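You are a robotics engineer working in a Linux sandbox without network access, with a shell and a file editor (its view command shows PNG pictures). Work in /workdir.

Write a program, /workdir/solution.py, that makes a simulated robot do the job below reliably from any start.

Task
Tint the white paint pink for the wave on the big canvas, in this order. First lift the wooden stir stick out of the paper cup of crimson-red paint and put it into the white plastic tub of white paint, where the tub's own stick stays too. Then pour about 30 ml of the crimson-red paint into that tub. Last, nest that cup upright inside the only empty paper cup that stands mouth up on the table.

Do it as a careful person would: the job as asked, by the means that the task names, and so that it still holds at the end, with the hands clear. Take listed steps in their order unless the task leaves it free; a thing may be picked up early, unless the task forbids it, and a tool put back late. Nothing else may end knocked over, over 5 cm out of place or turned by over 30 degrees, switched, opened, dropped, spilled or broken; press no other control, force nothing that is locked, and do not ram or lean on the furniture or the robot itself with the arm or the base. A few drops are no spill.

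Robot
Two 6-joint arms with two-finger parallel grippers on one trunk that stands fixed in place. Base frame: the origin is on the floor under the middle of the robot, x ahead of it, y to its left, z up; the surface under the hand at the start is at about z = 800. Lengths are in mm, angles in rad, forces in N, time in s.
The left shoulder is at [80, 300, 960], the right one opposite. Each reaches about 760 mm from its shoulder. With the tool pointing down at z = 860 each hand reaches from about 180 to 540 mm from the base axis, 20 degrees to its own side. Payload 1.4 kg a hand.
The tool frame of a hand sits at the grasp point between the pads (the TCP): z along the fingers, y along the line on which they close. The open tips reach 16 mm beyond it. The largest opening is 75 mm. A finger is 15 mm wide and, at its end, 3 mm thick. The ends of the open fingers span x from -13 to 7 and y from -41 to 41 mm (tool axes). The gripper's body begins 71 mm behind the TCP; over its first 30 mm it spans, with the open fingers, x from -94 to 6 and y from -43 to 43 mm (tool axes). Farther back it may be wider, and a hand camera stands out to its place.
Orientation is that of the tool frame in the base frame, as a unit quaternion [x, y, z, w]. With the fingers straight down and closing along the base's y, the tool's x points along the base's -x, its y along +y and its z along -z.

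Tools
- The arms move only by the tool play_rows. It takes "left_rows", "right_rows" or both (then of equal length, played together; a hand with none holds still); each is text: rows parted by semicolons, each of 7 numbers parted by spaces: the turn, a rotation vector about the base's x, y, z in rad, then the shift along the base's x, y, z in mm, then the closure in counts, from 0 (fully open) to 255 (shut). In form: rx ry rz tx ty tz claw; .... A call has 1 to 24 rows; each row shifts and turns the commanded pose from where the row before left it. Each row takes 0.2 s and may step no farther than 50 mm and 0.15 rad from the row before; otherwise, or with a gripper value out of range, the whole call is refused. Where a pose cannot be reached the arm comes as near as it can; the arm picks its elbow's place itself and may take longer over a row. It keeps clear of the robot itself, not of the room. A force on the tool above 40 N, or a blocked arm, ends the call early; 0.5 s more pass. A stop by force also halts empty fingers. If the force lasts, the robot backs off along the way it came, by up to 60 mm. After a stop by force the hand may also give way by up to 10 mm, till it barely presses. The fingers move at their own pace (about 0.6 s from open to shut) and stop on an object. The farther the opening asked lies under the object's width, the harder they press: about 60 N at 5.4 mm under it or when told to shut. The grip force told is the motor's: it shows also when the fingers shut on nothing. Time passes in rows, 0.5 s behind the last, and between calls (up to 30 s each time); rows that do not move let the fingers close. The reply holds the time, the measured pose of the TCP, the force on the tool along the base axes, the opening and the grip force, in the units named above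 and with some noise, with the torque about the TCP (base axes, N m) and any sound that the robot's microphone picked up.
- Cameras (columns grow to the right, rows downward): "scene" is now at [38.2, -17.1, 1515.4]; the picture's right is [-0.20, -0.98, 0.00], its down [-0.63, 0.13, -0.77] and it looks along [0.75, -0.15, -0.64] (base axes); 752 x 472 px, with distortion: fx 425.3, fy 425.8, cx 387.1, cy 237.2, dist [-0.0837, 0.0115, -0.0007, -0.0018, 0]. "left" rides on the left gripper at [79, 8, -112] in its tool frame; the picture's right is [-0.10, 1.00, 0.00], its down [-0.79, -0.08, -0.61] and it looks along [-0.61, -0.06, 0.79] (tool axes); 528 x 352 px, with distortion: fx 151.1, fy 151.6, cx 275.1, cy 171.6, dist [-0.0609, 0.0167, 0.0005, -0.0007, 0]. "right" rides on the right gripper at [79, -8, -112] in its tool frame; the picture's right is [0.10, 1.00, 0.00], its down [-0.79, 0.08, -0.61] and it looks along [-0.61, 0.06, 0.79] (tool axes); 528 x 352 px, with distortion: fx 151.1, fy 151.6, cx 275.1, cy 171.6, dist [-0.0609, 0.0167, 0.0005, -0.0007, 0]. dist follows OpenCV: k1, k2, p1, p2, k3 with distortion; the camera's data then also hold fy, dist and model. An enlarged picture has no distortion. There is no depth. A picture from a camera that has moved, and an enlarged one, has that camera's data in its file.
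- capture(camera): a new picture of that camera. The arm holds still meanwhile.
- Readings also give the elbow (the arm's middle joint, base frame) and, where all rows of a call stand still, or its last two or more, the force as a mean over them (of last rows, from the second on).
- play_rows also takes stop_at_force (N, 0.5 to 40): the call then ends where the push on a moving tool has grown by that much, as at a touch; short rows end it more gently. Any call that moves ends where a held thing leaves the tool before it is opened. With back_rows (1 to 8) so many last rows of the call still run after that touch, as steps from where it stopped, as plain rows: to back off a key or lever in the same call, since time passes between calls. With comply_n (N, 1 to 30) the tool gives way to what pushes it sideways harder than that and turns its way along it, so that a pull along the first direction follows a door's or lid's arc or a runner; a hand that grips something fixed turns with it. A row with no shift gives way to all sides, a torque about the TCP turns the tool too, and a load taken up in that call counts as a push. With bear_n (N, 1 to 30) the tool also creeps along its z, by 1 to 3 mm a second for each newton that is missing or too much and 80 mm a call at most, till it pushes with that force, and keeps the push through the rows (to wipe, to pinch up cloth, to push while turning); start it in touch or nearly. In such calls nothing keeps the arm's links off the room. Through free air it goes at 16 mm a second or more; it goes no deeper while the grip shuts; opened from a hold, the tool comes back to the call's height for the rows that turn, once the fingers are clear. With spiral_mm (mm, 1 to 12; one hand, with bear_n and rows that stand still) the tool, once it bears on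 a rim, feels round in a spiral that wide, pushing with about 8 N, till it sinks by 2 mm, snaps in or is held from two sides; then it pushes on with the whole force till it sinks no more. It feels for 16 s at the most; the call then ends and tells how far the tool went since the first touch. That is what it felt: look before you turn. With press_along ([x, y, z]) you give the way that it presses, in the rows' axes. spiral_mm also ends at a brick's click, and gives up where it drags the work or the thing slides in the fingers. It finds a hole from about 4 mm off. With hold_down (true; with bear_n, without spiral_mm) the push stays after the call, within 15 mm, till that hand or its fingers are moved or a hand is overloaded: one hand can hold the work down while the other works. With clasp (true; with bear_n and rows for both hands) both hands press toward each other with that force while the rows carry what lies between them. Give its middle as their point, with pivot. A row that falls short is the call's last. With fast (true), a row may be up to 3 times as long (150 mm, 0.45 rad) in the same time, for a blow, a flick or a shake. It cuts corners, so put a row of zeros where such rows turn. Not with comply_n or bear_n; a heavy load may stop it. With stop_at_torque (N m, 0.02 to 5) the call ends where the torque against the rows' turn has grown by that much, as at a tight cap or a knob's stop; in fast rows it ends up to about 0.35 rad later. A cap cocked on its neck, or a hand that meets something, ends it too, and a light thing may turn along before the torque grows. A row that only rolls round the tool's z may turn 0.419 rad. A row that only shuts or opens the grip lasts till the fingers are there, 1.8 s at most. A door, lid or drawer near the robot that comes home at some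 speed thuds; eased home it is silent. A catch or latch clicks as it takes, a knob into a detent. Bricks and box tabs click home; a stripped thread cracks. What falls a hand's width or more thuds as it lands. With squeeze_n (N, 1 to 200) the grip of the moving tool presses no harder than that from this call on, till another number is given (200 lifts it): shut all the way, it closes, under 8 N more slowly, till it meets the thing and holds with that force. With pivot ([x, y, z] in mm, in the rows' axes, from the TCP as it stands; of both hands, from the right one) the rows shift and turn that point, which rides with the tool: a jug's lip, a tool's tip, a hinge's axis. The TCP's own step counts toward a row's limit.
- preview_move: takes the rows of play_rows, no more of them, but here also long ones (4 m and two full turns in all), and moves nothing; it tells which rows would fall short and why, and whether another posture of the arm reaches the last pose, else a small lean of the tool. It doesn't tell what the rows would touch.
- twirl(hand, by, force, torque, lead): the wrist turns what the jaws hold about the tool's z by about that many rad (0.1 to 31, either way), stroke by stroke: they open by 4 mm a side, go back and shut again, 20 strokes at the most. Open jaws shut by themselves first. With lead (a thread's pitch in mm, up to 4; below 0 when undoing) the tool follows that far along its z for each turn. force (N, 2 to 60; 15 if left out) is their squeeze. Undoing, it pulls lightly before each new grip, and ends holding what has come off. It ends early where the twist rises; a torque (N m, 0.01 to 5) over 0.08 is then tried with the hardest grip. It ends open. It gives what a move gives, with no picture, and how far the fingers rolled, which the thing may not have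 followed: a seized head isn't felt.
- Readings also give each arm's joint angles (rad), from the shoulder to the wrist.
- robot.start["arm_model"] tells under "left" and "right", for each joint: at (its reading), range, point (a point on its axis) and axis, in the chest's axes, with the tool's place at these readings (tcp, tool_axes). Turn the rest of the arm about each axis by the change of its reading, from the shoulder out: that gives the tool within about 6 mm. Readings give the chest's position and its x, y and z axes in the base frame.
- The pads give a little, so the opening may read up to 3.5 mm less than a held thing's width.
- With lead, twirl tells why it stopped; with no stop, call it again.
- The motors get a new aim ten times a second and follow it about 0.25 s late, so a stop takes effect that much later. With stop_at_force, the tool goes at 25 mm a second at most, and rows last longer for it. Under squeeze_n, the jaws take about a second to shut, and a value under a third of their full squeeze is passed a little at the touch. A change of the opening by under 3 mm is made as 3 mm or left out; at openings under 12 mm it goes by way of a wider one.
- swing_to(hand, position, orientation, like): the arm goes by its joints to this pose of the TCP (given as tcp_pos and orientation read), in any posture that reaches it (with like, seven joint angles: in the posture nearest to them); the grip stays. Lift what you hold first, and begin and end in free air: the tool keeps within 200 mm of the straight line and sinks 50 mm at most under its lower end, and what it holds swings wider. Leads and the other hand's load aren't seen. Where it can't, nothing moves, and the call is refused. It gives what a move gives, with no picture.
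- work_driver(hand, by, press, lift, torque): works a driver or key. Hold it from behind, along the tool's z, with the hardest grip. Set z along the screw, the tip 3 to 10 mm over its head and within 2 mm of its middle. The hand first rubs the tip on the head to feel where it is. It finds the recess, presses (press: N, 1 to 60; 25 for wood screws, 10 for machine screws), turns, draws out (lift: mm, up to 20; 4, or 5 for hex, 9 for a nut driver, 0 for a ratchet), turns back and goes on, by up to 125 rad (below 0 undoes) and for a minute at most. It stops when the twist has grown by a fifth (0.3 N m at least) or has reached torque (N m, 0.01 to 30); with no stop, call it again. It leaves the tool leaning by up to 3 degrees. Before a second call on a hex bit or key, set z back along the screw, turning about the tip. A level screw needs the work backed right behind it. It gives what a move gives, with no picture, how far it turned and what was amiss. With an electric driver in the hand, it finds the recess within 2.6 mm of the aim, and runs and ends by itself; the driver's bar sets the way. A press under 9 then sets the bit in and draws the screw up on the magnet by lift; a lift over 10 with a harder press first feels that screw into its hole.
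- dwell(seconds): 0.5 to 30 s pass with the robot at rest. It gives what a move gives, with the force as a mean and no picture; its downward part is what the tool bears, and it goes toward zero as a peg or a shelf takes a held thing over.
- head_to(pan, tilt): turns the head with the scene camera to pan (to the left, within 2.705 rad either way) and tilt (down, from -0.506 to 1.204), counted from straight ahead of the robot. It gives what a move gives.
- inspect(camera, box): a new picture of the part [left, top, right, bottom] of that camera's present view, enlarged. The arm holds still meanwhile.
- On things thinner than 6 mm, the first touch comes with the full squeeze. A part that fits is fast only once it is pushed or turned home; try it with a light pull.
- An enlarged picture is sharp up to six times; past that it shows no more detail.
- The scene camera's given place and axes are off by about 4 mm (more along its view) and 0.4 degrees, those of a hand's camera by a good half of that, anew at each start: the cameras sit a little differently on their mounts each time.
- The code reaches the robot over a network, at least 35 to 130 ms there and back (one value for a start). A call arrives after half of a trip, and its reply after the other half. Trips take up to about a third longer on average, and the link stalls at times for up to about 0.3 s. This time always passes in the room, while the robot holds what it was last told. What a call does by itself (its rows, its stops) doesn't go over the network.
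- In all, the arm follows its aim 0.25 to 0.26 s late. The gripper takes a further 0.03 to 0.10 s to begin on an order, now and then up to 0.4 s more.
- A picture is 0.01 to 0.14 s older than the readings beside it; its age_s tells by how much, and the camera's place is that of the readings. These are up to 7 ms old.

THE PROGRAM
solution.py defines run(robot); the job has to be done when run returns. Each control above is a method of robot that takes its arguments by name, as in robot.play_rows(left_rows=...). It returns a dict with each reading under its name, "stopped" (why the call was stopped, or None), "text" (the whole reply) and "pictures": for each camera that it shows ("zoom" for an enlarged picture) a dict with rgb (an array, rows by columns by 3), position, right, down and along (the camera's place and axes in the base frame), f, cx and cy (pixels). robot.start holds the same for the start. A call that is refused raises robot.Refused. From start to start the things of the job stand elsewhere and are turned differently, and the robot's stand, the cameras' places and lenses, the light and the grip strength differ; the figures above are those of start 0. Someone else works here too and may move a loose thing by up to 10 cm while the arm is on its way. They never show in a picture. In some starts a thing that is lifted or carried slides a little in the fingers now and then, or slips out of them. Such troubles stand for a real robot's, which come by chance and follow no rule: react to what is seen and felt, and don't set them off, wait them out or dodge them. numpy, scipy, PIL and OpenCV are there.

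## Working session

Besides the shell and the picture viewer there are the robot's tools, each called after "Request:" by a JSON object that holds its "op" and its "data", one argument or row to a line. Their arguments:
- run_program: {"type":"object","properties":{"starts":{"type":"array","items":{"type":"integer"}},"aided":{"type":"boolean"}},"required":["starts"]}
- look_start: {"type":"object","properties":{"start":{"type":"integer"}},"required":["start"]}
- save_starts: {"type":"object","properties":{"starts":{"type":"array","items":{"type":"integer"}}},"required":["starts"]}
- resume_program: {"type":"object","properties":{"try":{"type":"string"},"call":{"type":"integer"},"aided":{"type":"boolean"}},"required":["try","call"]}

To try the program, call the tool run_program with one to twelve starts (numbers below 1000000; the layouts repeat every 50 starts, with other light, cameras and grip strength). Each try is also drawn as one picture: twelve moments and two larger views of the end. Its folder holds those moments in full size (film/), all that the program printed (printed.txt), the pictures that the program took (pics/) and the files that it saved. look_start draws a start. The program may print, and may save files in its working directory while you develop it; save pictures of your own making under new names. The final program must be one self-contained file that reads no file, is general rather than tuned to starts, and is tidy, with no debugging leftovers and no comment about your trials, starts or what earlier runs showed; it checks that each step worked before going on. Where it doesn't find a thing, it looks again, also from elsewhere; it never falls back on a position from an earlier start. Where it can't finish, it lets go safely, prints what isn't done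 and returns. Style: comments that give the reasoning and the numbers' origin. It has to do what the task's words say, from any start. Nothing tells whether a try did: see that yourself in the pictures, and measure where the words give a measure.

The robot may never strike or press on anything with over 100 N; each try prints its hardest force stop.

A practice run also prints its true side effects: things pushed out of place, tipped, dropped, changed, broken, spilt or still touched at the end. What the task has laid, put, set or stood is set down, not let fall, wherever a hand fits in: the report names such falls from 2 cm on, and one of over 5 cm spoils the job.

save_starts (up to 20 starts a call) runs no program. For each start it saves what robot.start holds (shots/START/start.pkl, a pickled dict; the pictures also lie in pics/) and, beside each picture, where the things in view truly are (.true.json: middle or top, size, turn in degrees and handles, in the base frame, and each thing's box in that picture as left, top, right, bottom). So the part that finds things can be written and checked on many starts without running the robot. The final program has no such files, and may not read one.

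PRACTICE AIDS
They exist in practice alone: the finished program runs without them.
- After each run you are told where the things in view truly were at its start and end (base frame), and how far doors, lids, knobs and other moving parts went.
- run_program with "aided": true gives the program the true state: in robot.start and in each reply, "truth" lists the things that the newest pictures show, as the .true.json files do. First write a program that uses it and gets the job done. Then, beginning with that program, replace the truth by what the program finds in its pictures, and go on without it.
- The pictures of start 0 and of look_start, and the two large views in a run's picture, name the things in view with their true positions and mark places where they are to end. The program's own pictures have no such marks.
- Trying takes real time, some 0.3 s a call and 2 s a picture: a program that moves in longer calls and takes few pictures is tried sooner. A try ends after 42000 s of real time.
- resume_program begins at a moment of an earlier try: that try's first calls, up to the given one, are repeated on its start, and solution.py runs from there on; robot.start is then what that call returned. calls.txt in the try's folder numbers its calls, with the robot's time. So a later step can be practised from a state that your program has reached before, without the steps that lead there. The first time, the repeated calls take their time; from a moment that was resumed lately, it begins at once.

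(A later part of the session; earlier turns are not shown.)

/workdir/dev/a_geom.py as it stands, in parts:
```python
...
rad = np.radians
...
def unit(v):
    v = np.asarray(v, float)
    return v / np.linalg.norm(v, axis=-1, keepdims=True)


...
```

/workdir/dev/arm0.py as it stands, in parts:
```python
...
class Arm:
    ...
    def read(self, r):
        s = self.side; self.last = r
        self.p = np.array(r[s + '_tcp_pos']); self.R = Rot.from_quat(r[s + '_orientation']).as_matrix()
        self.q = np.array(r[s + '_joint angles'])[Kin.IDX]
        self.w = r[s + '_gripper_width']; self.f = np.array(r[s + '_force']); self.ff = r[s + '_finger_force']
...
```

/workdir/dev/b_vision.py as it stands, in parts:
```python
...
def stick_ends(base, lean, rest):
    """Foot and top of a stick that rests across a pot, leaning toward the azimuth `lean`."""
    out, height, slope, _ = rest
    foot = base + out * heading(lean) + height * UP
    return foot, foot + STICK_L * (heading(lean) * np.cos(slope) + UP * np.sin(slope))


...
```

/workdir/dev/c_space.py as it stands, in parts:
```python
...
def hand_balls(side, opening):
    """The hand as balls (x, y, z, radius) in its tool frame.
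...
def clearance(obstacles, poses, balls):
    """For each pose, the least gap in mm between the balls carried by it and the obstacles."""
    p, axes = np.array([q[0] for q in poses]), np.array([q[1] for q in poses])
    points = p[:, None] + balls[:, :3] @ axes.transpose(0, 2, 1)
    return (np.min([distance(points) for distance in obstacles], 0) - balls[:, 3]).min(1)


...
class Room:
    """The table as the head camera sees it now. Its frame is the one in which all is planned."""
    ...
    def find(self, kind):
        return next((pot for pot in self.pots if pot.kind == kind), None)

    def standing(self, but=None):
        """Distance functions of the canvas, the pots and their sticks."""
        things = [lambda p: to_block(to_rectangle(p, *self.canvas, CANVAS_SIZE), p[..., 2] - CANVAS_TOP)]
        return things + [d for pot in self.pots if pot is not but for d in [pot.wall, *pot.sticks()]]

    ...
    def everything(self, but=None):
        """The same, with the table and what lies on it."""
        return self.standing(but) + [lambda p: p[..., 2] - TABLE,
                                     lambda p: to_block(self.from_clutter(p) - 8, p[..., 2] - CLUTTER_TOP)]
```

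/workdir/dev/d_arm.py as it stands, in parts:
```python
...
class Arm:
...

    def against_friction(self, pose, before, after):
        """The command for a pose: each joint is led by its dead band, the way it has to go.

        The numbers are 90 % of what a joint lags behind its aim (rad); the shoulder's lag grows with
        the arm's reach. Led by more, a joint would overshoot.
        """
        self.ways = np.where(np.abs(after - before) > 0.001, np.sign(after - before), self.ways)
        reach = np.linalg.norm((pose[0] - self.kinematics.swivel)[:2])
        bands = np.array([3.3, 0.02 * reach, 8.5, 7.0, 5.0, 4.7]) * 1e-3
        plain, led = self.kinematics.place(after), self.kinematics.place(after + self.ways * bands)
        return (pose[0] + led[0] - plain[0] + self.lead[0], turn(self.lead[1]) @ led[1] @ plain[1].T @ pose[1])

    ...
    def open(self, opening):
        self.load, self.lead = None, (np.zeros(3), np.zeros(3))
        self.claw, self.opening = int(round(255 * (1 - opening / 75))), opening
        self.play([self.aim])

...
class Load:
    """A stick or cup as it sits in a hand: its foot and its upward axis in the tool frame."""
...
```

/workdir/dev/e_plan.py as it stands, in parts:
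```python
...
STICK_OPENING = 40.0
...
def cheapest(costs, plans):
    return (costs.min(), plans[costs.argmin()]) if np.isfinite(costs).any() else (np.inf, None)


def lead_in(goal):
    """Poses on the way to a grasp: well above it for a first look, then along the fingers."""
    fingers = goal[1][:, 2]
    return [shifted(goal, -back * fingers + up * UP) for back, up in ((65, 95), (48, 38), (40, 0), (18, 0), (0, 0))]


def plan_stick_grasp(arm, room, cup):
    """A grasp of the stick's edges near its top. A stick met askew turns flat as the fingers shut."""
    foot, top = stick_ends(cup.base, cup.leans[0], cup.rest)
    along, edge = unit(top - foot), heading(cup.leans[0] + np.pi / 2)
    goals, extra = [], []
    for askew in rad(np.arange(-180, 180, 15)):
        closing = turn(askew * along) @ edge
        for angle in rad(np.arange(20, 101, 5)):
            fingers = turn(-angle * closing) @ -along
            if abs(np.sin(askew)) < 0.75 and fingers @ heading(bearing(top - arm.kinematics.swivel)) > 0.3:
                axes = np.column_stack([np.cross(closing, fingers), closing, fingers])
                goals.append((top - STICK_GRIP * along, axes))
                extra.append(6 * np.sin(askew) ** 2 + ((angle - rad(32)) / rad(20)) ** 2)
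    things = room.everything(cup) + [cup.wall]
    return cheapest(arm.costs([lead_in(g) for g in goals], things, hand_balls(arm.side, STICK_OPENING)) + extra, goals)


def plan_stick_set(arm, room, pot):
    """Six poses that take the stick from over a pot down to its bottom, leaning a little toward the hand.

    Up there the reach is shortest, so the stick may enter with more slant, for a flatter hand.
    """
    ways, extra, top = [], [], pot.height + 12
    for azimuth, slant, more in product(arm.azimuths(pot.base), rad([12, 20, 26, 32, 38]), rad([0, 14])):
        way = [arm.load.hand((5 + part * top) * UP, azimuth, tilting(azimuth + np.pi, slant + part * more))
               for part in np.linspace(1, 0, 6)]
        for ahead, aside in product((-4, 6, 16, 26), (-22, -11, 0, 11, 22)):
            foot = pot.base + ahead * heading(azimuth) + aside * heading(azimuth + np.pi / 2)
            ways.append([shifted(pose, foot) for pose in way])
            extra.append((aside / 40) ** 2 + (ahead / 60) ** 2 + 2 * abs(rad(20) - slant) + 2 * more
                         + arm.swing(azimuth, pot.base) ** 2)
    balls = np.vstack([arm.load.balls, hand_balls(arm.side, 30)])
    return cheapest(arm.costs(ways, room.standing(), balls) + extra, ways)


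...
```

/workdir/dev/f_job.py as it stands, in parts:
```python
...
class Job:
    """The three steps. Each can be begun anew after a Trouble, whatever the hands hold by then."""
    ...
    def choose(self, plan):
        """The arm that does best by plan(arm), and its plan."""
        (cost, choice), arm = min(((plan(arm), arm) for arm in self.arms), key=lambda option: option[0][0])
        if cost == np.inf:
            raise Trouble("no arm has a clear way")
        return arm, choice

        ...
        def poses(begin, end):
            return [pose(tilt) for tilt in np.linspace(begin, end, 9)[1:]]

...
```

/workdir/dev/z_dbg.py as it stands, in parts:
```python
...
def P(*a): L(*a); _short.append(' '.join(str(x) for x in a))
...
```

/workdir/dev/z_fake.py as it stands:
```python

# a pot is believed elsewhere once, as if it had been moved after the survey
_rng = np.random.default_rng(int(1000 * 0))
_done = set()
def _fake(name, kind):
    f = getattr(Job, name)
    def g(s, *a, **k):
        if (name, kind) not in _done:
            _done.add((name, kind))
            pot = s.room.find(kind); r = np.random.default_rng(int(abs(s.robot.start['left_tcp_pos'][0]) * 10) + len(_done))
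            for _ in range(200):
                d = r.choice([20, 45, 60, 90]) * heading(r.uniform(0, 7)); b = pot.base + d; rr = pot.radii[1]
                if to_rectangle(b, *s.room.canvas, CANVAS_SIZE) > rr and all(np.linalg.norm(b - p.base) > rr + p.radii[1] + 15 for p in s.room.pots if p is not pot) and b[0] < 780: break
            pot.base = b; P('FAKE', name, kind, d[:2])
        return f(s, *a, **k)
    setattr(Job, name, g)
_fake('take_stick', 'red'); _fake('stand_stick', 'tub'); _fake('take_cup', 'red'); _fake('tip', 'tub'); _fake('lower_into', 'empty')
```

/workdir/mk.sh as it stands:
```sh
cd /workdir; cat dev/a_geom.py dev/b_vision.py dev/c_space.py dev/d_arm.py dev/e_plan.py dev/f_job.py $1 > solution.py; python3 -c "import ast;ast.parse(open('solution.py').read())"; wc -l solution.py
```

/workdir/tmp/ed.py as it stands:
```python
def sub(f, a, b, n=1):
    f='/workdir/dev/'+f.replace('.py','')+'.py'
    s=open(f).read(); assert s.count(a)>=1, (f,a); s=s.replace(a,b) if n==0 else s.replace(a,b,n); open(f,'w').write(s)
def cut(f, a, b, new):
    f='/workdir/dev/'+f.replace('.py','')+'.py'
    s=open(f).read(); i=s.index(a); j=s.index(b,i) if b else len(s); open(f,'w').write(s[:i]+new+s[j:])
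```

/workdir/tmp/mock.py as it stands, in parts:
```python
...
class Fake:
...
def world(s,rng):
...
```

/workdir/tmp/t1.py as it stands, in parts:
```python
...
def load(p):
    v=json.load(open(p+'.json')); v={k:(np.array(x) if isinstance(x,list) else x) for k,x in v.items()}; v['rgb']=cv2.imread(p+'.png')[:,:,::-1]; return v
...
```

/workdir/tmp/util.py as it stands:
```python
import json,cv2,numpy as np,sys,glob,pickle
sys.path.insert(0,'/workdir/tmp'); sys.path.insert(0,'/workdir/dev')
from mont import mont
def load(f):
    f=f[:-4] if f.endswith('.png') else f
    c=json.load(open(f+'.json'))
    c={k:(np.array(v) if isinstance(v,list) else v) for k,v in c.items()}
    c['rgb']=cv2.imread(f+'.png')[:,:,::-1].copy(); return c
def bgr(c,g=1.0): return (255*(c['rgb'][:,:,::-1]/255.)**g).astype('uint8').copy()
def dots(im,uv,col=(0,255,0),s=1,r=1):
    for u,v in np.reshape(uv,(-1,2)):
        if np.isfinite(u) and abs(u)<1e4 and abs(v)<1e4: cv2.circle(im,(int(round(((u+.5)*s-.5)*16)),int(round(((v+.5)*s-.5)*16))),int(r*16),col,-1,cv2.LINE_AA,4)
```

```bash
cd /workdir; export OMP_NUM_THREADS=1 OPENBLAS_NUM_THREADS=1; cp -r dev dev_bak6; sed -n 1,80p tmp/mock.py; cat > tmp/mem.py <<'E'
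from mock import *
import resource
for s in (27,28,32):
    world(s,np.random.default_rng([s,0])); job=Job(Fake(pickle.load(open('shots/%d/start.pkl'%s,'rb')))); room=Room(None); job.room=room
    cup=room.find('red'); tub=room.find('tub')
    arm,g=job.choose(lambda arm: plan_stick_grasp(arm, room, cup))
    foot, top = stick_ends(cup.base, cup.leans[0], cup.rest)
    arm.load=Load('stick',g,foot,unit(top-foot))
    t=time.time(); c,ways=plan_stick_set(arm,room,tub)
    print(s,arm.side,tub.base,c,'%.2f s'%(time.time()-t),resource.getrusage(resource.RUSAGE_SELF).ru_maxrss//1024,'MB')
E
python3 tmp/mem.py
```

```text
# the whole job on a perfect kinematic robot: reports reach, gaps and how much each sight would show
from util import *
import time,os
for _f in ('a_geom','b_vision','c_space','d_arm','e_plan','f_job'): exec(open(f'/workdir/dev/{_f}.py').read())
np.set_printoptions(suppress=True,precision=0,linewidth=200)
D=lambda a:round(float(np.degrees(a)))
def ap(g): return 'az%d p%d'%(D(bearing(g[1][:,2])),D(np.arcsin(-g[1][2,2])))
ref=load('runs/009_start14/pics/006_scene.png'); cl=clutter_map(ref,np.array([460,-135,800.]))
W={}; O=[]; V=os.environ.get('V')
def say(x): O.append(x); V and print('    ',x)
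class Fake:
    class Refused(Exception): pass
    def __init__(s,start): s.start=start
    def head_to(s,**k): pass
def world(s,rng):
    T=json.load(open(glob.glob(f'shots/{s}/pics/*scene.true.json')[0]))['things']; t={x['name']:x for x in T}
    f=lambda n:np.array([*t[n]['centre'][:2],800.]); red=f('magenta paint cup'); e=np.r_[rng.normal(4,4),rng.normal(0,3),0]
    W.clear(); W.update(canvas=(red*[1,1,0]+[140,-378,0]+e,0.),clutter=np.roll(cl,np.round((red[:2]+e[:2]-[643,-73])/3).astype(int),(0,1)),rng=rng,level=63.7,e=e)
    W['pots']=[[k,b+e,list(rad(l))] for k,b,l in (('red',red,[148]),('empty',f('empty paper cup'),[]),('tub',f('white paint tub'),[109]),('other',red+[86,57,0],[186]),('other',red+[212,36,0],[190]))]
    if os.environ.get('MOVE'):
        i=rng.integers(0,3)
        for _ in range(200):
            b=W['pots'][i][1]+rng.uniform(40,100)*heading(rng.uniform(0,7)); r=60 if i==2 else 37
            if to_rectangle(b,*W['canvas'],CANVAS_SIZE)>r and all(np.linalg.norm(b-p[1])>r+(62 if p[0]=='tub' else 40) for j,p in enumerate(W['pots']) if j!=i) and W['clutter'][tuple(np.round((b-MAP[0,0])[:2]/3).astype(int))]>r-10:
                say('move %s %s'%(W['pots'][i][0],(b-W['pots'][i][1])[:2])); W['pots'][i][1]=b; break
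def _room(s,robot,canvas=None):
    s.canvas,s.clutter,s.pots=W['canvas'],W['clutter'],[]
    for k,b,l in W['pots']:
        if k!='held': p=Pot(k,b); p.leans=list(l); p.seen=b; p.level=W['level'] if k=='tub' else 42; p.wood=100*len(l); s.pots.append(p)
Room.__init__=_room
Room.zoom=lambda s,p,x=0:(None,p.base,1)
on_table=lambda v,b:b
tub_level=lambda v,b:W['level']
fit_stick=lambda v,f,t,*a:(f,t,1)
Arm.against_friction=lambda s,p,a,b:p
Arm.calibrate=lambda s:None
Arm.look=lambda s,*a:None
Arm.rest=lambda s,t=1:None
def _play(s,cmds,**o):
    sl=s.kinematics.slack(cmds); where=sys._getframe(1)
    while where.f_code.co_name in ('go','reach','travel','_play'): where=where.f_back
    ln=where.f_lineno; where=where.f_code.co_name
    if sl.min()<-8: say('SLACK %.0f in %s:%d'%(sl.min(),where,ln))
    room=W['job'].room
    if room:
        poses=[(p+s.offset,s.twist@a) for p,a in cmds]; near=min(room.pots,key=lambda p:np.linalg.norm((p.base-poses[-1][0])[:2]))
        g=clearance(room.everything(near if where in('take_stick','take_cup','lower_into','let_go','open','stand_stick') else None),poses,hand_balls(s.side,s.width if s.load else s.opening)).min()
        if g<0: say('GAP %.0f in %s:%d'%(g,where,ln))
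        if s.load and where not in('take_stick','lower_into','stand_stick'):
            g=clearance(room.standing(),poses,s.load.balls).min()
            if g<0: say('LOADGAP %.0f in %s:%d'%(g,where,ln))
    s.read=s.command=cmds[-1]
Arm.play=_play
def _shut(s):
    if not s.load: s.width=14.5 if s.opening<50 else 58.
Arm.shut=_shut
_g=Arm.grasp
def _grasp(s,kind,f,a):
    _g(s,kind,f,a); say('%s %s %s'%(kind,s.side[0],ap(s.pose)))
    if kind=='cup': W['pots'][0][0]='held'
    else: W['pots'][0][2]=[]
Arm.grasp=_grasp
_o=Arm.open
def _open(s,o):
    if s.load:
        f,a=s.load.place(s.pose)
        if s.load.kind=='stick': W['pots'][2][2].append(bearing(a)); say('set '+ap(s.pose))
        elif f[2]>815: W['pots'][1][0]='nested red'; say('nest %s h%.0f sl%d'%(ap(s.pose),f[2]-800,D(np.arccos(min(a[2],1)))))
        else: W['pots'][0][:2]='red',f*[1,1,0]+[0,0,800]; say('down %s'%(f[:2]))
    _o(s,o)
Arm.open=_open
def _sight(s,arm,pot,within=15,needed=True):
    sh=pot.share_shown(arm.view_from(arm.pose,s.room.standing(pot)))
    if sh<0.40: say('SH%.2f %s z%.0f'%(sh,sys._getframe(1).f_code.co_name[:5],arm.pose[0][2]))
    r=W['rng']; k=arm.side
    if k not in W: W[k]=(r.normal(0,4,3)+W['e'],r.normal(0,rad(1.3),3)*[1,1,0])
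    out=heading(bearing(arm.pose[0]-arm.kinematics.swivel)); far=np.linalg.norm((arm.pose[0]-arm.kinematics.swivel)[:2])/700
    arm.offset=W[k][0]+r.normal(0,1.5,3)-8*far*UP; arm.twist=turn(W[k][1]+rad(1.5)*far*np.cross(UP,out))
Job.sight=_sight
def _cl(s,arm):
27 left [469. -83. 800.] 1.5674469321569728 4.02 s 958 MB
28 left [459. -85. 800.] 1.5668943280085288 4.63 s 971 MB
32 left [ 418. -133.  800.] 1.5288132597893216 4.91 s 971 MB
```

```bash
cd /workdir; export OMP_NUM_THREADS=1 OPENBLAS_NUM_THREADS=1; grep -n "costs\|cheapest" dev/[a-f]_*.py dev/z_dbg.py dev/z_fake.py tmp/mock.py; sed -n 95,195p dev/a_geom.py; python3 tmp/mock.py 2 12 > tmp/mock_before.txt; cat tmp/mock_before.txt
```

```text
dev/d_arm.py:68:    def costs(self, ways, obstacles, balls):
dev/d_arm.py:74:        costs = np.full(len(ways), np.inf)
dev/d_arm.py:75:        slack = self.slack([pose for way in ways for pose in way]).reshape(len(ways), -1).min(1) if ways else costs
dev/d_arm.py:79:            costs[near] = np.where(gap > 2, np.exp(-slack[near] / 8) + np.exp((8 - gap.clip(0)) / 7), np.inf)
dev/d_arm.py:80:        return costs
dev/e_plan.py:11:def cheapest(costs, plans):
dev/e_plan.py:12:    return (costs.min(), plans[costs.argmin()]) if np.isfinite(costs).any() else (np.inf, None)
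dev/e_plan.py:35:    return cheapest(arm.costs([lead_in(g) for g in goals], things, hand_balls(arm.side, STICK_OPENING)) + extra, goals)
dev/e_plan.py:53:    return cheapest(arm.costs(ways, room.standing(), balls) + extra, ways)
dev/e_plan.py:74:                  for (pitch, short), cost in zip(styles, costs)] for arm, costs in zip(arms, onward)}, most
dev/e_plan.py:82:    return cheapest(arm.costs(ways, room.everything(room.find("red")), hand_balls(arm.side, 75)) + extra, goals)
dev/e_plan.py:123:    costs = arm.costs(ways, room.everything(empty), hand_balls(arm.side, 75))
dev/e_plan.py:124:    return cheapest(costs + (np.array(slants) / rad(5)) ** 2, azimuths)
dev/e_plan.py:139:        cost, goal = cheapest(arm.costs(ways, room.everything(), hand_balls(arm.side, 75)), goals)
dev/e_plan.py:169:    return cheapest(arm.costs(ways, room.standing(), balls) + extra, plans)

def shifted(pose, by):
    return pose[0] + by, pose[1]


def turned(pose, matrix, pivot):
    return pivot + matrix @ (pose[0] - pivot), matrix @ pose[1]


def to_rectangle(points, middle, azimuth, size):
    """How far points lie beside a level rectangle; negative inside it."""
    along, across = ((points - middle) @ heading(azimuth + more) for more in (0, np.pi / 2))
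    return np.maximum(np.abs(along) - size[0] / 2, np.abs(across) - size[1] / 2)


def project(view, points):
    d = np.asarray(points, float) - view["position"]
    depth = np.maximum(d @ view["along"], 1e-3)
    x, y = d @ view["right"] / depth, d @ view["down"] / depth
    if "dist" in view:
        k1, k2, p1, p2, k3 = view["dist"]
        r2 = np.minimum(x * x + y * y, 6.0)     # the lens formula holds only inside the picture
        s = 1 + r2 * (k1 + r2 * (k2 + r2 * k3))
        x, y = (x * s + 2 * p1 * x * y + p2 * (r2 + 2 * x * x),
                y * s + 2 * p2 * x * y + p1 * (r2 + 2 * y * y))
    return np.stack([view["cx"] + view["f"] * x, view["cy"] + view.get("fy", view["f"]) * y], -1)


def rays(view, pixels):
    pixels = np.asarray(pixels, float)
    lens = np.array([[view["f"], 0, view["cx"]], [0, view.get("fy", view["f"]), view["cy"]], [0, 0, 1]])
    xy = cv2.undistortPoints(pixels.reshape(-1, 1, 2), lens, np.asarray(view.get("dist", np.zeros(5)), float))
    xy = xy.reshape(pixels.shape)
    return unit(view["along"] + xy[..., :1] * view["right"] + xy[..., 1:] * view["down"])


def on_level(view, pixels, z):
    d = rays(view, pixels)
    return view["position"] + d * ((z - view["position"][2]) / d[..., 2:])


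def on_table(view, foot):
    """A pot's fitted foot is some mm off along the view; the table's height sets that right."""
    return on_level(view, project(view, foot + 50 * UP), TABLE + 50) - 50 * UP


class Kinematics:
    """Closed-form joint angles of one arm: a swivel, three parallel hinges, wrist yaw and roll."""

    def __init__(self, start, side):
        model = start["arm_model"][side]
        point = np.array(model["point"]) + start["chest position"]
        tcp = np.array(model["tcp"]) + start["chest position"]
        x, _, z = np.array(model["tool_axes"])
        self.swivel = point[0]
        self.shoulder = np.array([np.linalg.norm((point[1] - point[0])[:2]), point[1][2]])
        self.upper = np.linalg.norm(point[3] - point[1])
        self.fore = np.linalg.norm(point[4] - point[3])
        # The last two axes cross in the wrist's middle.
        self.wrist = np.array([(point[6] - tcp) @ x, 0.0, (point[5] - tcp) @ z])
        self.link = (point[5] - point[4]) @ z
        fore = point[4] - point[3]
        self.crook = model["at"][1] + model["at"][3] - np.arctan2(np.hypot(*fore[:2]), fore[2])
        self.limits = np.array(model["range"])[[1, 3, 4, 5, 6]]

    def solve(self, poses):
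        """Joint angles (pose, joint), and how far the arm could still stretch in mm."""
        p, axes = np.array([q[0] for q in poses]), np.array([q[1] for q in poses])
        w = p + axes @ self.wrist - self.swivel * [1, 1, 0]
        out = heading(bearing(w))
        across = np.cross(UP, out)
        z = axes[:, :, 2]
        dip = np.arctan2((z * out).sum(1), z[:, 2]) % (2 * np.pi)
        yaw = np.arcsin(np.clip((z * across).sum(1), -1, 1))
        flat = unit(across - z * (z * across).sum(1, keepdims=True))
        roll = np.arctan2((flat * axes[:, :, 0]).sum(1), (flat * axes[:, :, 1]).sum(1))
        r = np.hypot(w[:, 0], w[:, 1]) - self.shoulder[0] - self.link * np.sin(dip)
        h = w[:, 2] - self.shoulder[1] - self.link * np.cos(dip)
        span, a, b = np.hypot(r, h), self.upper, self.fore
        bend = np.arccos(np.clip((span ** 2 - a * a - b * b) / (2 * a * b), -1, 1))
        lean = np.arctan2(r, h) - np.arctan2(b * np.sin(bend), a + b * np.cos(bend))
        elbow = bend + self.crook
        return np.stack([bearing(w), lean, elbow, dip - lean - elbow, np.pi / 2 + yaw, roll], 1), a + b - span

    def slack(self, poses):
        """How far each pose lies inside the arm's range in mm; 0.1 rad to a joint's end counts as 20."""
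        q, stretch = self.solve(poses)
        room = np.minimum(q[:, 1:] - self.limits[:, 0], self.limits[:, 1] - q[:, 1:]).min(1)
        return np.minimum(stretch, 200 * room)

    def place(self, q):
        """The pose for six joint angles as solve counts them."""
        out, across = heading(q[0]), heading(q[0] + np.pi / 2)
        dip = q[1] + q[2] + q[3]
        w = self.swivel * [1, 1, 0] + self.shoulder[0] * out + self.shoulder[1] * UP
        for length, angle in ((self.upper, q[1]), (self.fore, q[1] + q[2] - self.crook), (self.link, dip)):
            w = w + length * (np.sin(angle) * out + np.cos(angle) * UP)
        z = np.sin(dip) * out + np.cos(dip) * UP
        axes = np.column_stack([np.cross(across, z), across, z])
        axes = axes @ turn([np.pi / 2 - q[4], 0, 0]) @ turn([0, 0, q[5]])
        return w - axes @ self.wrist, axes
2 stick l az-32 p20; set az-67 p35; cup r az-18 p19; pour az14 as80 m18; nest az20 p16 h29 sl3 14s
12 stick l az-32 p25; set az-61 p40; cup l az-8 p28; pour az-51 as80 m18; nest az-6 p28 h32 sl0 17s
```

```bash
cd /workdir; export OMP_NUM_THREADS=1 OPENBLAS_NUM_THREADS=1; python3 tmp/mock.py 20 29 33 38 >> tmp/mock_before.txt; cd tmp; cat > e1.py <<'E'
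from ed import *
cut('d_arm','    def costs(self','    def against_friction','''    def cheapest(self, plans, ways, extra, obstacles, balls):
        """The best of some plans and its cost, or None. Each has a way of equally many poses.

        To its extra cost comes 1 for a gap of 8 mm to the obstacles, and 1 if there is no reach to
        spare; a gap under 2 mm rules it out. Gaps are slow to reckon, so only the ways that can
        still win are tried.
        """
        slack = self.slack([pose for way in ways for pose in way]).reshape(len(ways), -1).min(1)
        least = np.where(slack >= 0, extra + np.exp(-slack.clip(0) / 8), np.inf)
        cost, plan = np.inf, None
        for batch in np.array_split(np.argsort(least), 1 + len(ways) // 20):
            batch = batch[least[batch] < cost]
            if not len(batch):
                break
            gap = clearance(obstacles, [pose for i in batch for pose in ways[i]], balls).reshape(len(batch), -1).min(1)
            costs = least[batch] + np.where(gap > 2, np.exp((8 - gap.clip(0)) / 7), np.inf)
            if costs.min() < cost:
                cost, plan = costs.min(), plans[batch[costs.argmin()]]
        return cost, plan

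''')
cut('e_plan','def cheapest','def lead_in','')
sub('e_plan','''    things = room.everything(cup) + [cup.wall]
    return cheapest(arm.costs([lead_in(g) for g in goals], things, hand_balls(arm.side, STICK_OPENING)) + extra, goals)''','''    things = room.everything(cup) + [cup.wall]
    return arm.cheapest(goals, [lead_in(g) for g in goals], extra, things, hand_balls(arm.side, STICK_OPENING))''')
sub('e_plan','''    balls = np.vstack([arm.load.balls, hand_balls(arm.side, 30)])
    return cheapest(arm.costs(ways, room.standing(), balls) + extra, ways)''','''    return arm.cheapest(ways, ways, extra, room.standing(), np.vstack([arm.load.balls, hand_balls(arm.side, 30)]))''')
sub('e_plan','''cheapest(arm.costs(ways, room.everything(room.find("red")), hand_balls(arm.side, 75)) + extra, goals)''','''arm.cheapest(goals, ways, extra, room.everything(room.find("red")), hand_balls(arm.side, 75))''')
sub('e_plan','''    costs = arm.costs(ways, room.everything(empty), hand_balls(arm.side, 75))
    return cheapest(costs + (np.array(slants) / rad(5)) ** 2, azimuths)''','''    extra = (np.array(slants) / rad(5)) ** 2
    return arm.cheapest(azimuths, ways, extra, room.everything(empty), hand_balls(arm.side, 75))''')
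sub('e_plan','''cheapest(arm.costs(ways, room.everything(), hand_balls(arm.side, 75)), goals)''','''arm.cheapest(goals, ways, 0, room.everything(), hand_balls(arm.side, 75))''')
sub('e_plan','''cheapest(arm.costs(ways, room.standing(), balls) + extra, plans)''','''arm.cheapest(plans, ways, extra, room.standing(), balls)''')
E
python3 e1.py; cd ..; python3 tmp/mem.py; python3 tmp/mock.py 2 12 20 29 33 38; echo; cat tmp/mock_before.txt
```

```text
27 left [469. -83. 800.] 1.5674469321569726 2.41 s 129 MB
28 left [459. -85. 800.] 1.5668943280085288 2.44 s 130 MB
32 left [ 418. -133.  800.] 1.5288132597893218 1.83 s 130 MB
2 stick l az-32 p20; set az-67 p35; cup r az-18 p19; pour az14 as80 m18; nest az20 p16 h29 sl3 13s
12 stick l az-32 p25; set az-61 p40; cup l az-8 p28; pour az-51 as80 m18; nest az-6 p28 h32 sl0 13s
20 stick l az-32 p20; set az-61 p35; cup r az-8 p19; down [726.  11.]; cup l az-41 p19; pour az-41 as-80 m18; nest az-5 p19 h29 sl0 25s
29 stick l az-32 p20; set az-62 p35; cup r az-11 p28; down [675. -63.]; cup l az-46 p24; pour az-47 as-80 m18; nest az-16 p23 h35 sl1 29s
33 stick l az-32 p20; set az-46 p43; cup r az-12 p19; pour az18 as80 m18; nest az28 p11 h31 sl8 15s
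38 stick l az-32 p25; set az-60 p40; cup l az-12 p19; pour az-40 as80 m18; nest az-13 p7 h39 sl12 10s

2 stick l az-32 p20; set az-67 p35; cup r az-18 p19; pour az14 as80 m18; nest az20 p16 h29 sl3 14s
12 stick l az-32 p25; set az-61 p40; cup l az-8 p28; pour az-51 as80 m18; nest az-6 p28 h32 sl0 17s
20 stick l az-32 p20; set az-61 p35; cup r az-8 p19; down [726.  11.]; cup l az-41 p19; pour az-41 as-80 m18; nest az-5 p19 h29 sl0 29s
29 stick l az-32 p20; set az-62 p35; cup r az-11 p28; down [675. -63.]; cup l az-46 p24; pour az-47 as-80 m18; nest az-16 p23 h35 sl1 35s
33 stick l az-32 p20; set az-46 p43; cup r az-12 p19; pour az18 as80 m18; nest az28 p11 h31 sl8 16s
38 stick l az-32 p25; set az-60 p40; cup l az-12 p19; pour az-40 as80 m18; nest az-13 p7 h39 sl12 16s
```

```bash
cd /workdir; tail -30 dev/z_dbg.py
```

```text
    if s.load and _T.get('cup') and s.load.kind == 'cup': P('  true', _T['cup']['centre'], _T['cup']['tilt'], _T['cup']['foot_top_z'])
    _rel(s, o)
Arm.open = _release
for _name in ('fit_round', 'fit_stick'):
    def _mk(f, name):
        def g(*a, **k):
            r = f(*a, **k)
            if r[2] < 0.8 and 'screens' in a[0]: L('   weak', name, round(r[2], 2))
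            return r
        return g
    globals()[_name] = _mk(globals()[_name], _name)
_ti = Trouble.__init__
def _tinit(s, *a): P('TROUBLE', _n[0], *a); _ti(s, *a)
Trouble.__init__ = _tinit
_at = Job.attempt
def _attempt(s, step, *a):
    def g():
        try: step()
        except Trouble: raise
        except Exception: P('BUG', _tb.format_exc()[-400:]); raise
    return _at(s, g, *a)
Job.attempt = _attempt
_Job = Job.__init__
def _jinit(s, r): _Job(s, r); _T['job'] = s
Job.__init__ = _jinit
_run = run
def run(robot):
    try: _run(_Spy(robot))
    except Exception: L(_tb.format_exc()); P(_tb.format_exc()[-300:])
    print('\n'.join(_short))
```

```bash
cd /workdir; python3 - <<'E'
s=open('dev/z_dbg.py').read()
s=s.replace("    print('\\n'.join(_short))","    import resource; P('peak MB', resource.getrusage(resource.RUSAGE_SELF).ru_maxrss // 1024, 'limit', resource.getrlimit(resource.RLIMIT_AS), resource.getrlimit(resource.RLIMIT_CPU))\n    print('\\n'.join(_short))")
open('dev/z_dbg.py','w').write(s)
E
sh mk.sh dev/z_dbg.py
```

```text
1723 solution.py
```

Request:
{"op": "run_program", "data": {
  "starts": [77,78,82]
}}

```text
start 77: the program ran to its end; ended at 208 s after 169 calls; force stops 0; side effects: none; picture: runs/053_start77/film.png
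truly, at the start (base frame, mm): magenta stir stick middle [625.0, -12.0, 867.0], turned 148.0 degrees; white paint tub middle [460.0, -85.0, 854.0], turned 90.0 degrees; magenta paint cup middle [643.0, -23.0, 839.0], turned 90.0 degrees; empty paper cup middle [663.0, 179.0, 839.0], turned -93.0 degrees; white stir stick middle [457.0, -76.0, 861.0], turned 109.0 degrees; airbrush middle [472.0, 92.0, 808.0], turned 179.0 degrees; airbrush trigger middle [462.0, 65.0, 811.0], slid to -0.0 (shut 0.0, open 3.0); upturned paper cup middle [604.0, -128.0, 839.0], turned -50.0 degrees; blue stir stick middle [708.0, 32.0, 867.0], turned -173.0 degrees; large wet canvas middle [800.0, -400.0, 893.0], turned 90.0 degrees; upturned paper cup middle [604.0, -672.0, 839.0], turned -50.0 degrees; blue paint cup middle [729.0, 34.0, 839.0], turned 90.0 degrees
truly, at the end (base frame, mm): magenta stir stick middle [440.0, -77.0, 864.0], turned 102.0 degrees; white paint tub middle [460.0, -85.0, 854.0], turned 90.0 degrees; magenta paint cup middle [664.0, 179.0, 868.0], turned 118.0 degrees; empty paper cup middle [664.0, 179.0, 839.0], turned -93.0 degrees; white stir stick middle [458.0, -76.0, 862.0], turned 108.0 degrees; upturned paper cup middle [604.0, -672.0, 839.0], turned -50.0 degrees; airbrush middle [472.0, 92.0, 808.0], turned 179.0 degrees; airbrush trigger middle [462.0, 65.0, 811.0], slid to -0.0 (shut 0.0, open 3.0)
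truly, parts that move: airbrush trigger slides from 0 (shut) to 3 (open) mm: -0 at the start, -0 to -0 on the way, -0 at the end
Done: about 32 ml poured.
shut l 14.7 [598.    1.2 910. ] az-30 p25
release stick [ 438.7 -101.   808.1] tilt 12.2
shut l 59.3 [640.4 -24.5 863.6] az-11 p24
meter: paint 108 poured 0 tilt 59.0 (nom 58.3) true None 0 0 1 0 1 1 4 5 8 12 15 16 18 20 24 25 28 29 28 29
poured 32.2
release cup [662.  176.3 830. ] tilt 0.6
peak MB 212 limit (-1, -1) (-1, -1)

start 78: the program ran to its end; ended at 203 s after 170 calls; force stops 0; side effects: none; picture: runs/053_start78/film.png
truly, at the start (base frame, mm): magenta stir stick middle [625.0, -12.0, 867.0], turned 148.0 degrees; white paint tub middle [460.0, -85.0, 854.0], turned 90.0 degrees; magenta paint cup middle [643.0, -23.0, 839.0], turned 90.0 degrees; empty paper cup middle [709.0, 141.0, 839.0], turned 4.0 degrees; white stir stick middle [457.0, -76.0, 861.0], turned 109.0 degrees; airbrush middle [472.0, 92.0, 808.0], turned 179.0 degrees; airbrush trigger middle [462.0, 65.0, 811.0], slid to -0.0 (shut 0.0, open 3.0); upturned paper cup middle [604.0, -128.0, 839.0], turned -50.0 degrees; blue stir stick middle [708.0, 32.0, 867.0], turned -173.0 degrees; large wet canvas middle [800.0, -400.0, 893.0], turned 90.0 degrees; blue paint cup middle [729.0, 34.0, 839.0], turned 90.0 degrees; upturned paper cup middle [604.0, -672.0, 839.0], turned -50.0 degrees
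truly, at the end (base frame, mm): magenta stir stick middle [469.0, -65.0, 865.0], turned 130.0 degrees; white paint tub middle [460.0, -85.0, 854.0], turned 90.0 degrees; magenta paint cup middle [707.0, 136.0, 868.0], turned 80.0 degrees; empty paper cup middle [707.0, 136.0, 839.0], turned -3.0 degrees; white stir stick middle [456.0, -77.0, 862.0], turned 110.0 degrees; upturned paper cup middle [604.0, -672.0, 839.0], turned -50.0 degrees; airbrush middle [472.0, 92.0, 808.0], turned 179.0 degrees
truly, parts that move: airbrush trigger slides from 0 (shut) to 3 (open) mm: -0 at the start, -0 to -0 on the way, -0 at the end
Done: about 31 ml poured.
shut l 14.7 [611.3   4.4 908.4] az-32 p25
release stick [494.9 -76.7 808.7] tilt 12.3
shut l 59.4 [651.8 -24.6 863.6] az-10 p28
meter: paint 96 poured 0 tilt 60.6 (nom 61.7) true None 0 -1 1 1 1 3 5 6 10 13 17 20 21 21 25 26 28 29 30
poured 31.4
release cup [726.1 142.  834.3] tilt 1.1
peak MB 212 limit (-1, -1) (-1, -1)

start 82: the program ran to its end; ended at 203 s after 167 calls; force stops 0; side effects: none; picture: runs/053_start82/film.png
truly, at the start (base frame, mm): magenta stir stick middle [575.0, -62.0, 867.0], turned 148.0 degrees; white paint tub middle [410.0, -135.0, 854.0], turned 90.0 degrees; magenta paint cup middle [593.0, -73.0, 839.0], turned 90.0 degrees; empty paper cup middle [710.0, 87.0, 839.0], turned 128.0 degrees; white stir stick middle [407.0, -126.0, 861.0], turned 109.0 degrees; upturned paper cup middle [554.0, -178.0, 839.0], turned -50.0 degrees; airbrush middle [422.0, 42.0, 808.0], turned 179.0 degrees; airbrush trigger middle [412.0, 15.0, 811.0], slid to -0.0 (shut 0.0, open 3.0); blue stir stick middle [658.0, -18.0, 867.0], turned -173.0 degrees; large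 wet canvas middle [750.0, -450.0, 893.0], turned 90.0 degrees; blue paint cup middle [679.0, -16.0, 839.0], turned 90.0 degrees
truly, at the end (base frame, mm): magenta stir stick middle [390.0, -127.0, 864.0], turned 104.0 degrees; white paint tub middle [410.0, -135.0, 854.0], turned 90.0 degrees; magenta paint cup middle [710.0, 87.0, 870.0], turned 86.0 degrees; empty paper cup middle [710.0, 87.0, 839.0], turned 128.0 degrees; white stir stick middle [408.0, -126.0, 862.0], turned 108.0 degrees; upturned paper cup middle [554.0, -178.0, 839.0], turned -50.0 degrees; upturned paper cup middle [554.0, -722.0, 839.0], turned -50.0 degrees
truly, parts that move: airbrush trigger slides from 0 (shut) to 3 (open) mm: -0 at the start, -0 to -0 on the way, -0 at the end
Done: about 31 ml poured.
shut l 14.5 [552.9 -39.2 909. ] az-28 p25
release stick [ 390.1 -137.3  808.2] tilt 12.4
shut l 60.2 [593.6 -63.4 863.9] az-14 p28
meter: paint 100 poured 0 tilt 59.4 (nom 60.6) true None 0 0 -1 -1 1 1 5 7 12 15 19 21 20 22 25 26 28 30
poured 31.4
release cup [714.4  96.6 829. ] tilt 0.3
peak MB 212 limit (-1, -1) (-1, -1)
```

```bash
cd /workdir; sh mk.sh; awk 'length>120' solution.py | wc -l; python3 -m pyflakes solution.py 2>&1 | head; grep -n -i "debug\|truth\|trial\|open(\|pickle\|start [0-9]\|todo" solution.py | head -20; sed -n 1,95p dev/a_geom.py
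```

```text
1630 solution.py
0
python3.13: No module named pyflakes
803:    The motors' readings are some mm and degrees off the truth. `offset` and `twist` hold that
970:    def open(self, opening):
1343:        arm.open(opening)
1396:        arm.open(STICK_OPENING)
1451:        arm.open(75)
"""Tints the white paint pink: the stick into the tub, 30 ml of red after it, the cup into the empty one.

The head camera finds the things. The arms' readings are several mm and degrees off, so near each
thing the hand's own camera sets them right. The pour is metered by the paint's rise in the tub.
Lengths are in mm and angles in rad; a pose is a pair of a position and a matrix of axes.
"""
from functools import lru_cache, partial
from itertools import product

import cv2
import numpy as np
from scipy.ndimage import gaussian_filter1d, map_coordinates, maximum_filter1d
from scipy.spatial.transform import Rotation

rad = np.radians
UP = np.array([0.0, 0.0, 1.0])

# Sizes of the things in mm, measured in enlarged pictures.
TABLE = 800.0
CUP_H, CUP_R0, CUP_FLARE = 78.0, 25.4, 0.125    # wall radius = CUP_R0 + CUP_FLARE * height
CUP_FLOOR = 4.5
CUP_WIDTH = 70.0                                # between the fingers, before it gives
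CUP_BAND = (15.6, 60.1)                         # heights of the teal band's edges
CUP_BEAD = (35.6, 76.3)                         # radius and height of the rolled rim's middle
NESTED = 29.0                                   # how far one cup stands out of another
TUB_H, TUB_R0, TUB_FLARE = 108.0, 44.0, 0.098
TUB_BEAD = (57.3, 106.0)
STICK_L, STICK_W = 150.0, 15.0
# A stick at rest has its foot in the pot's far corner and lies on the rim: the foot's place along
# its lean, the foot's height, the slope and the length that shows bare from any side.
STICK_IN_CUP, STICK_IN_TUB = (-22.0, 5.6, rad(55), 55.0), (-39.7, 4.4, rad(49), 32.0)
# A finger's inner and outer outline as its camera sees them, in tool axes at the full opening.
FINGER_EDGES = (((-11.2, 37.5, 10), (-38.5, 37.5, -30), 1), ((6, 41.1, 12), (6, 42.9, 2), -1))
CANVAS_SIZE = (487.0, 615.0)                    # as seen from the head, with its near side
CANVAS_TOP = TABLE + 108.0                      # a 30 mm frame on upturned cups
OVERHEAD = TABLE + 142.0                        # the sticks' tops, at 130, are the tallest things
CLUTTER_TOP = TABLE + 32.0                      # the airbrush, the tallest thing that lies flat

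MAP_STEP = 3.0                                  # the table as a map: cell (i, j) lies at MAP[i, j]
MAP = np.stack(np.broadcast_arrays(np.arange(150, 1300, MAP_STEP)[:, None], np.arange(-900, 700, MAP_STEP), 0.0), -1)


class Trouble(Exception):
    """A step did not work as planned."""


# ---------------------------------------------------------------- geometry

def unit(v):
    v = np.asarray(v, float)
    return v / np.linalg.norm(v, axis=-1, keepdims=True)


def turn(vector):
    return Rotation.from_rotvec(vector).as_matrix()


def turn_vector(matrix):
    return Rotation.from_matrix(matrix).as_rotvec()


def turn_onto(a, b):
    """The least turn that takes direction a to direction b."""
    axis = np.cross(a, b)
    sine = np.linalg.norm(axis)
    return turn(axis / max(sine, 1e-12) * np.arctan2(sine, np.dot(a, b)))


def heading(angle):
    angle = np.asarray(angle, float)
    return np.stack([np.cos(angle), np.sin(angle), 0 * angle], -1)


def bearing(v):
    return np.arctan2(v[..., 1], v[..., 0])


def tool_axes(azimuth, pitch):
    """Fingers toward azimuth, dipped by pitch, closing level, the camera below them."""
    z = heading(azimuth) * np.cos(pitch) - UP * np.sin(pitch)
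    y = heading(azimuth + np.pi / 2)
    return np.column_stack([np.cross(y, z), y, z])


def tilting(azimuth, angle):
    """The turn that leans an upright thing's top toward azimuth."""
    return turn(angle * heading(azimuth + np.pi / 2))


def between(a, b, fractions):
    """Poses (position, axes) on the straight way from pose a to pose b."""
    v = turn_vector(b[1] @ a[1].T)
    return [(a[0] + t * (b[0] - a[0]), turn(t * v) @ a[1]) for t in fractions]
```

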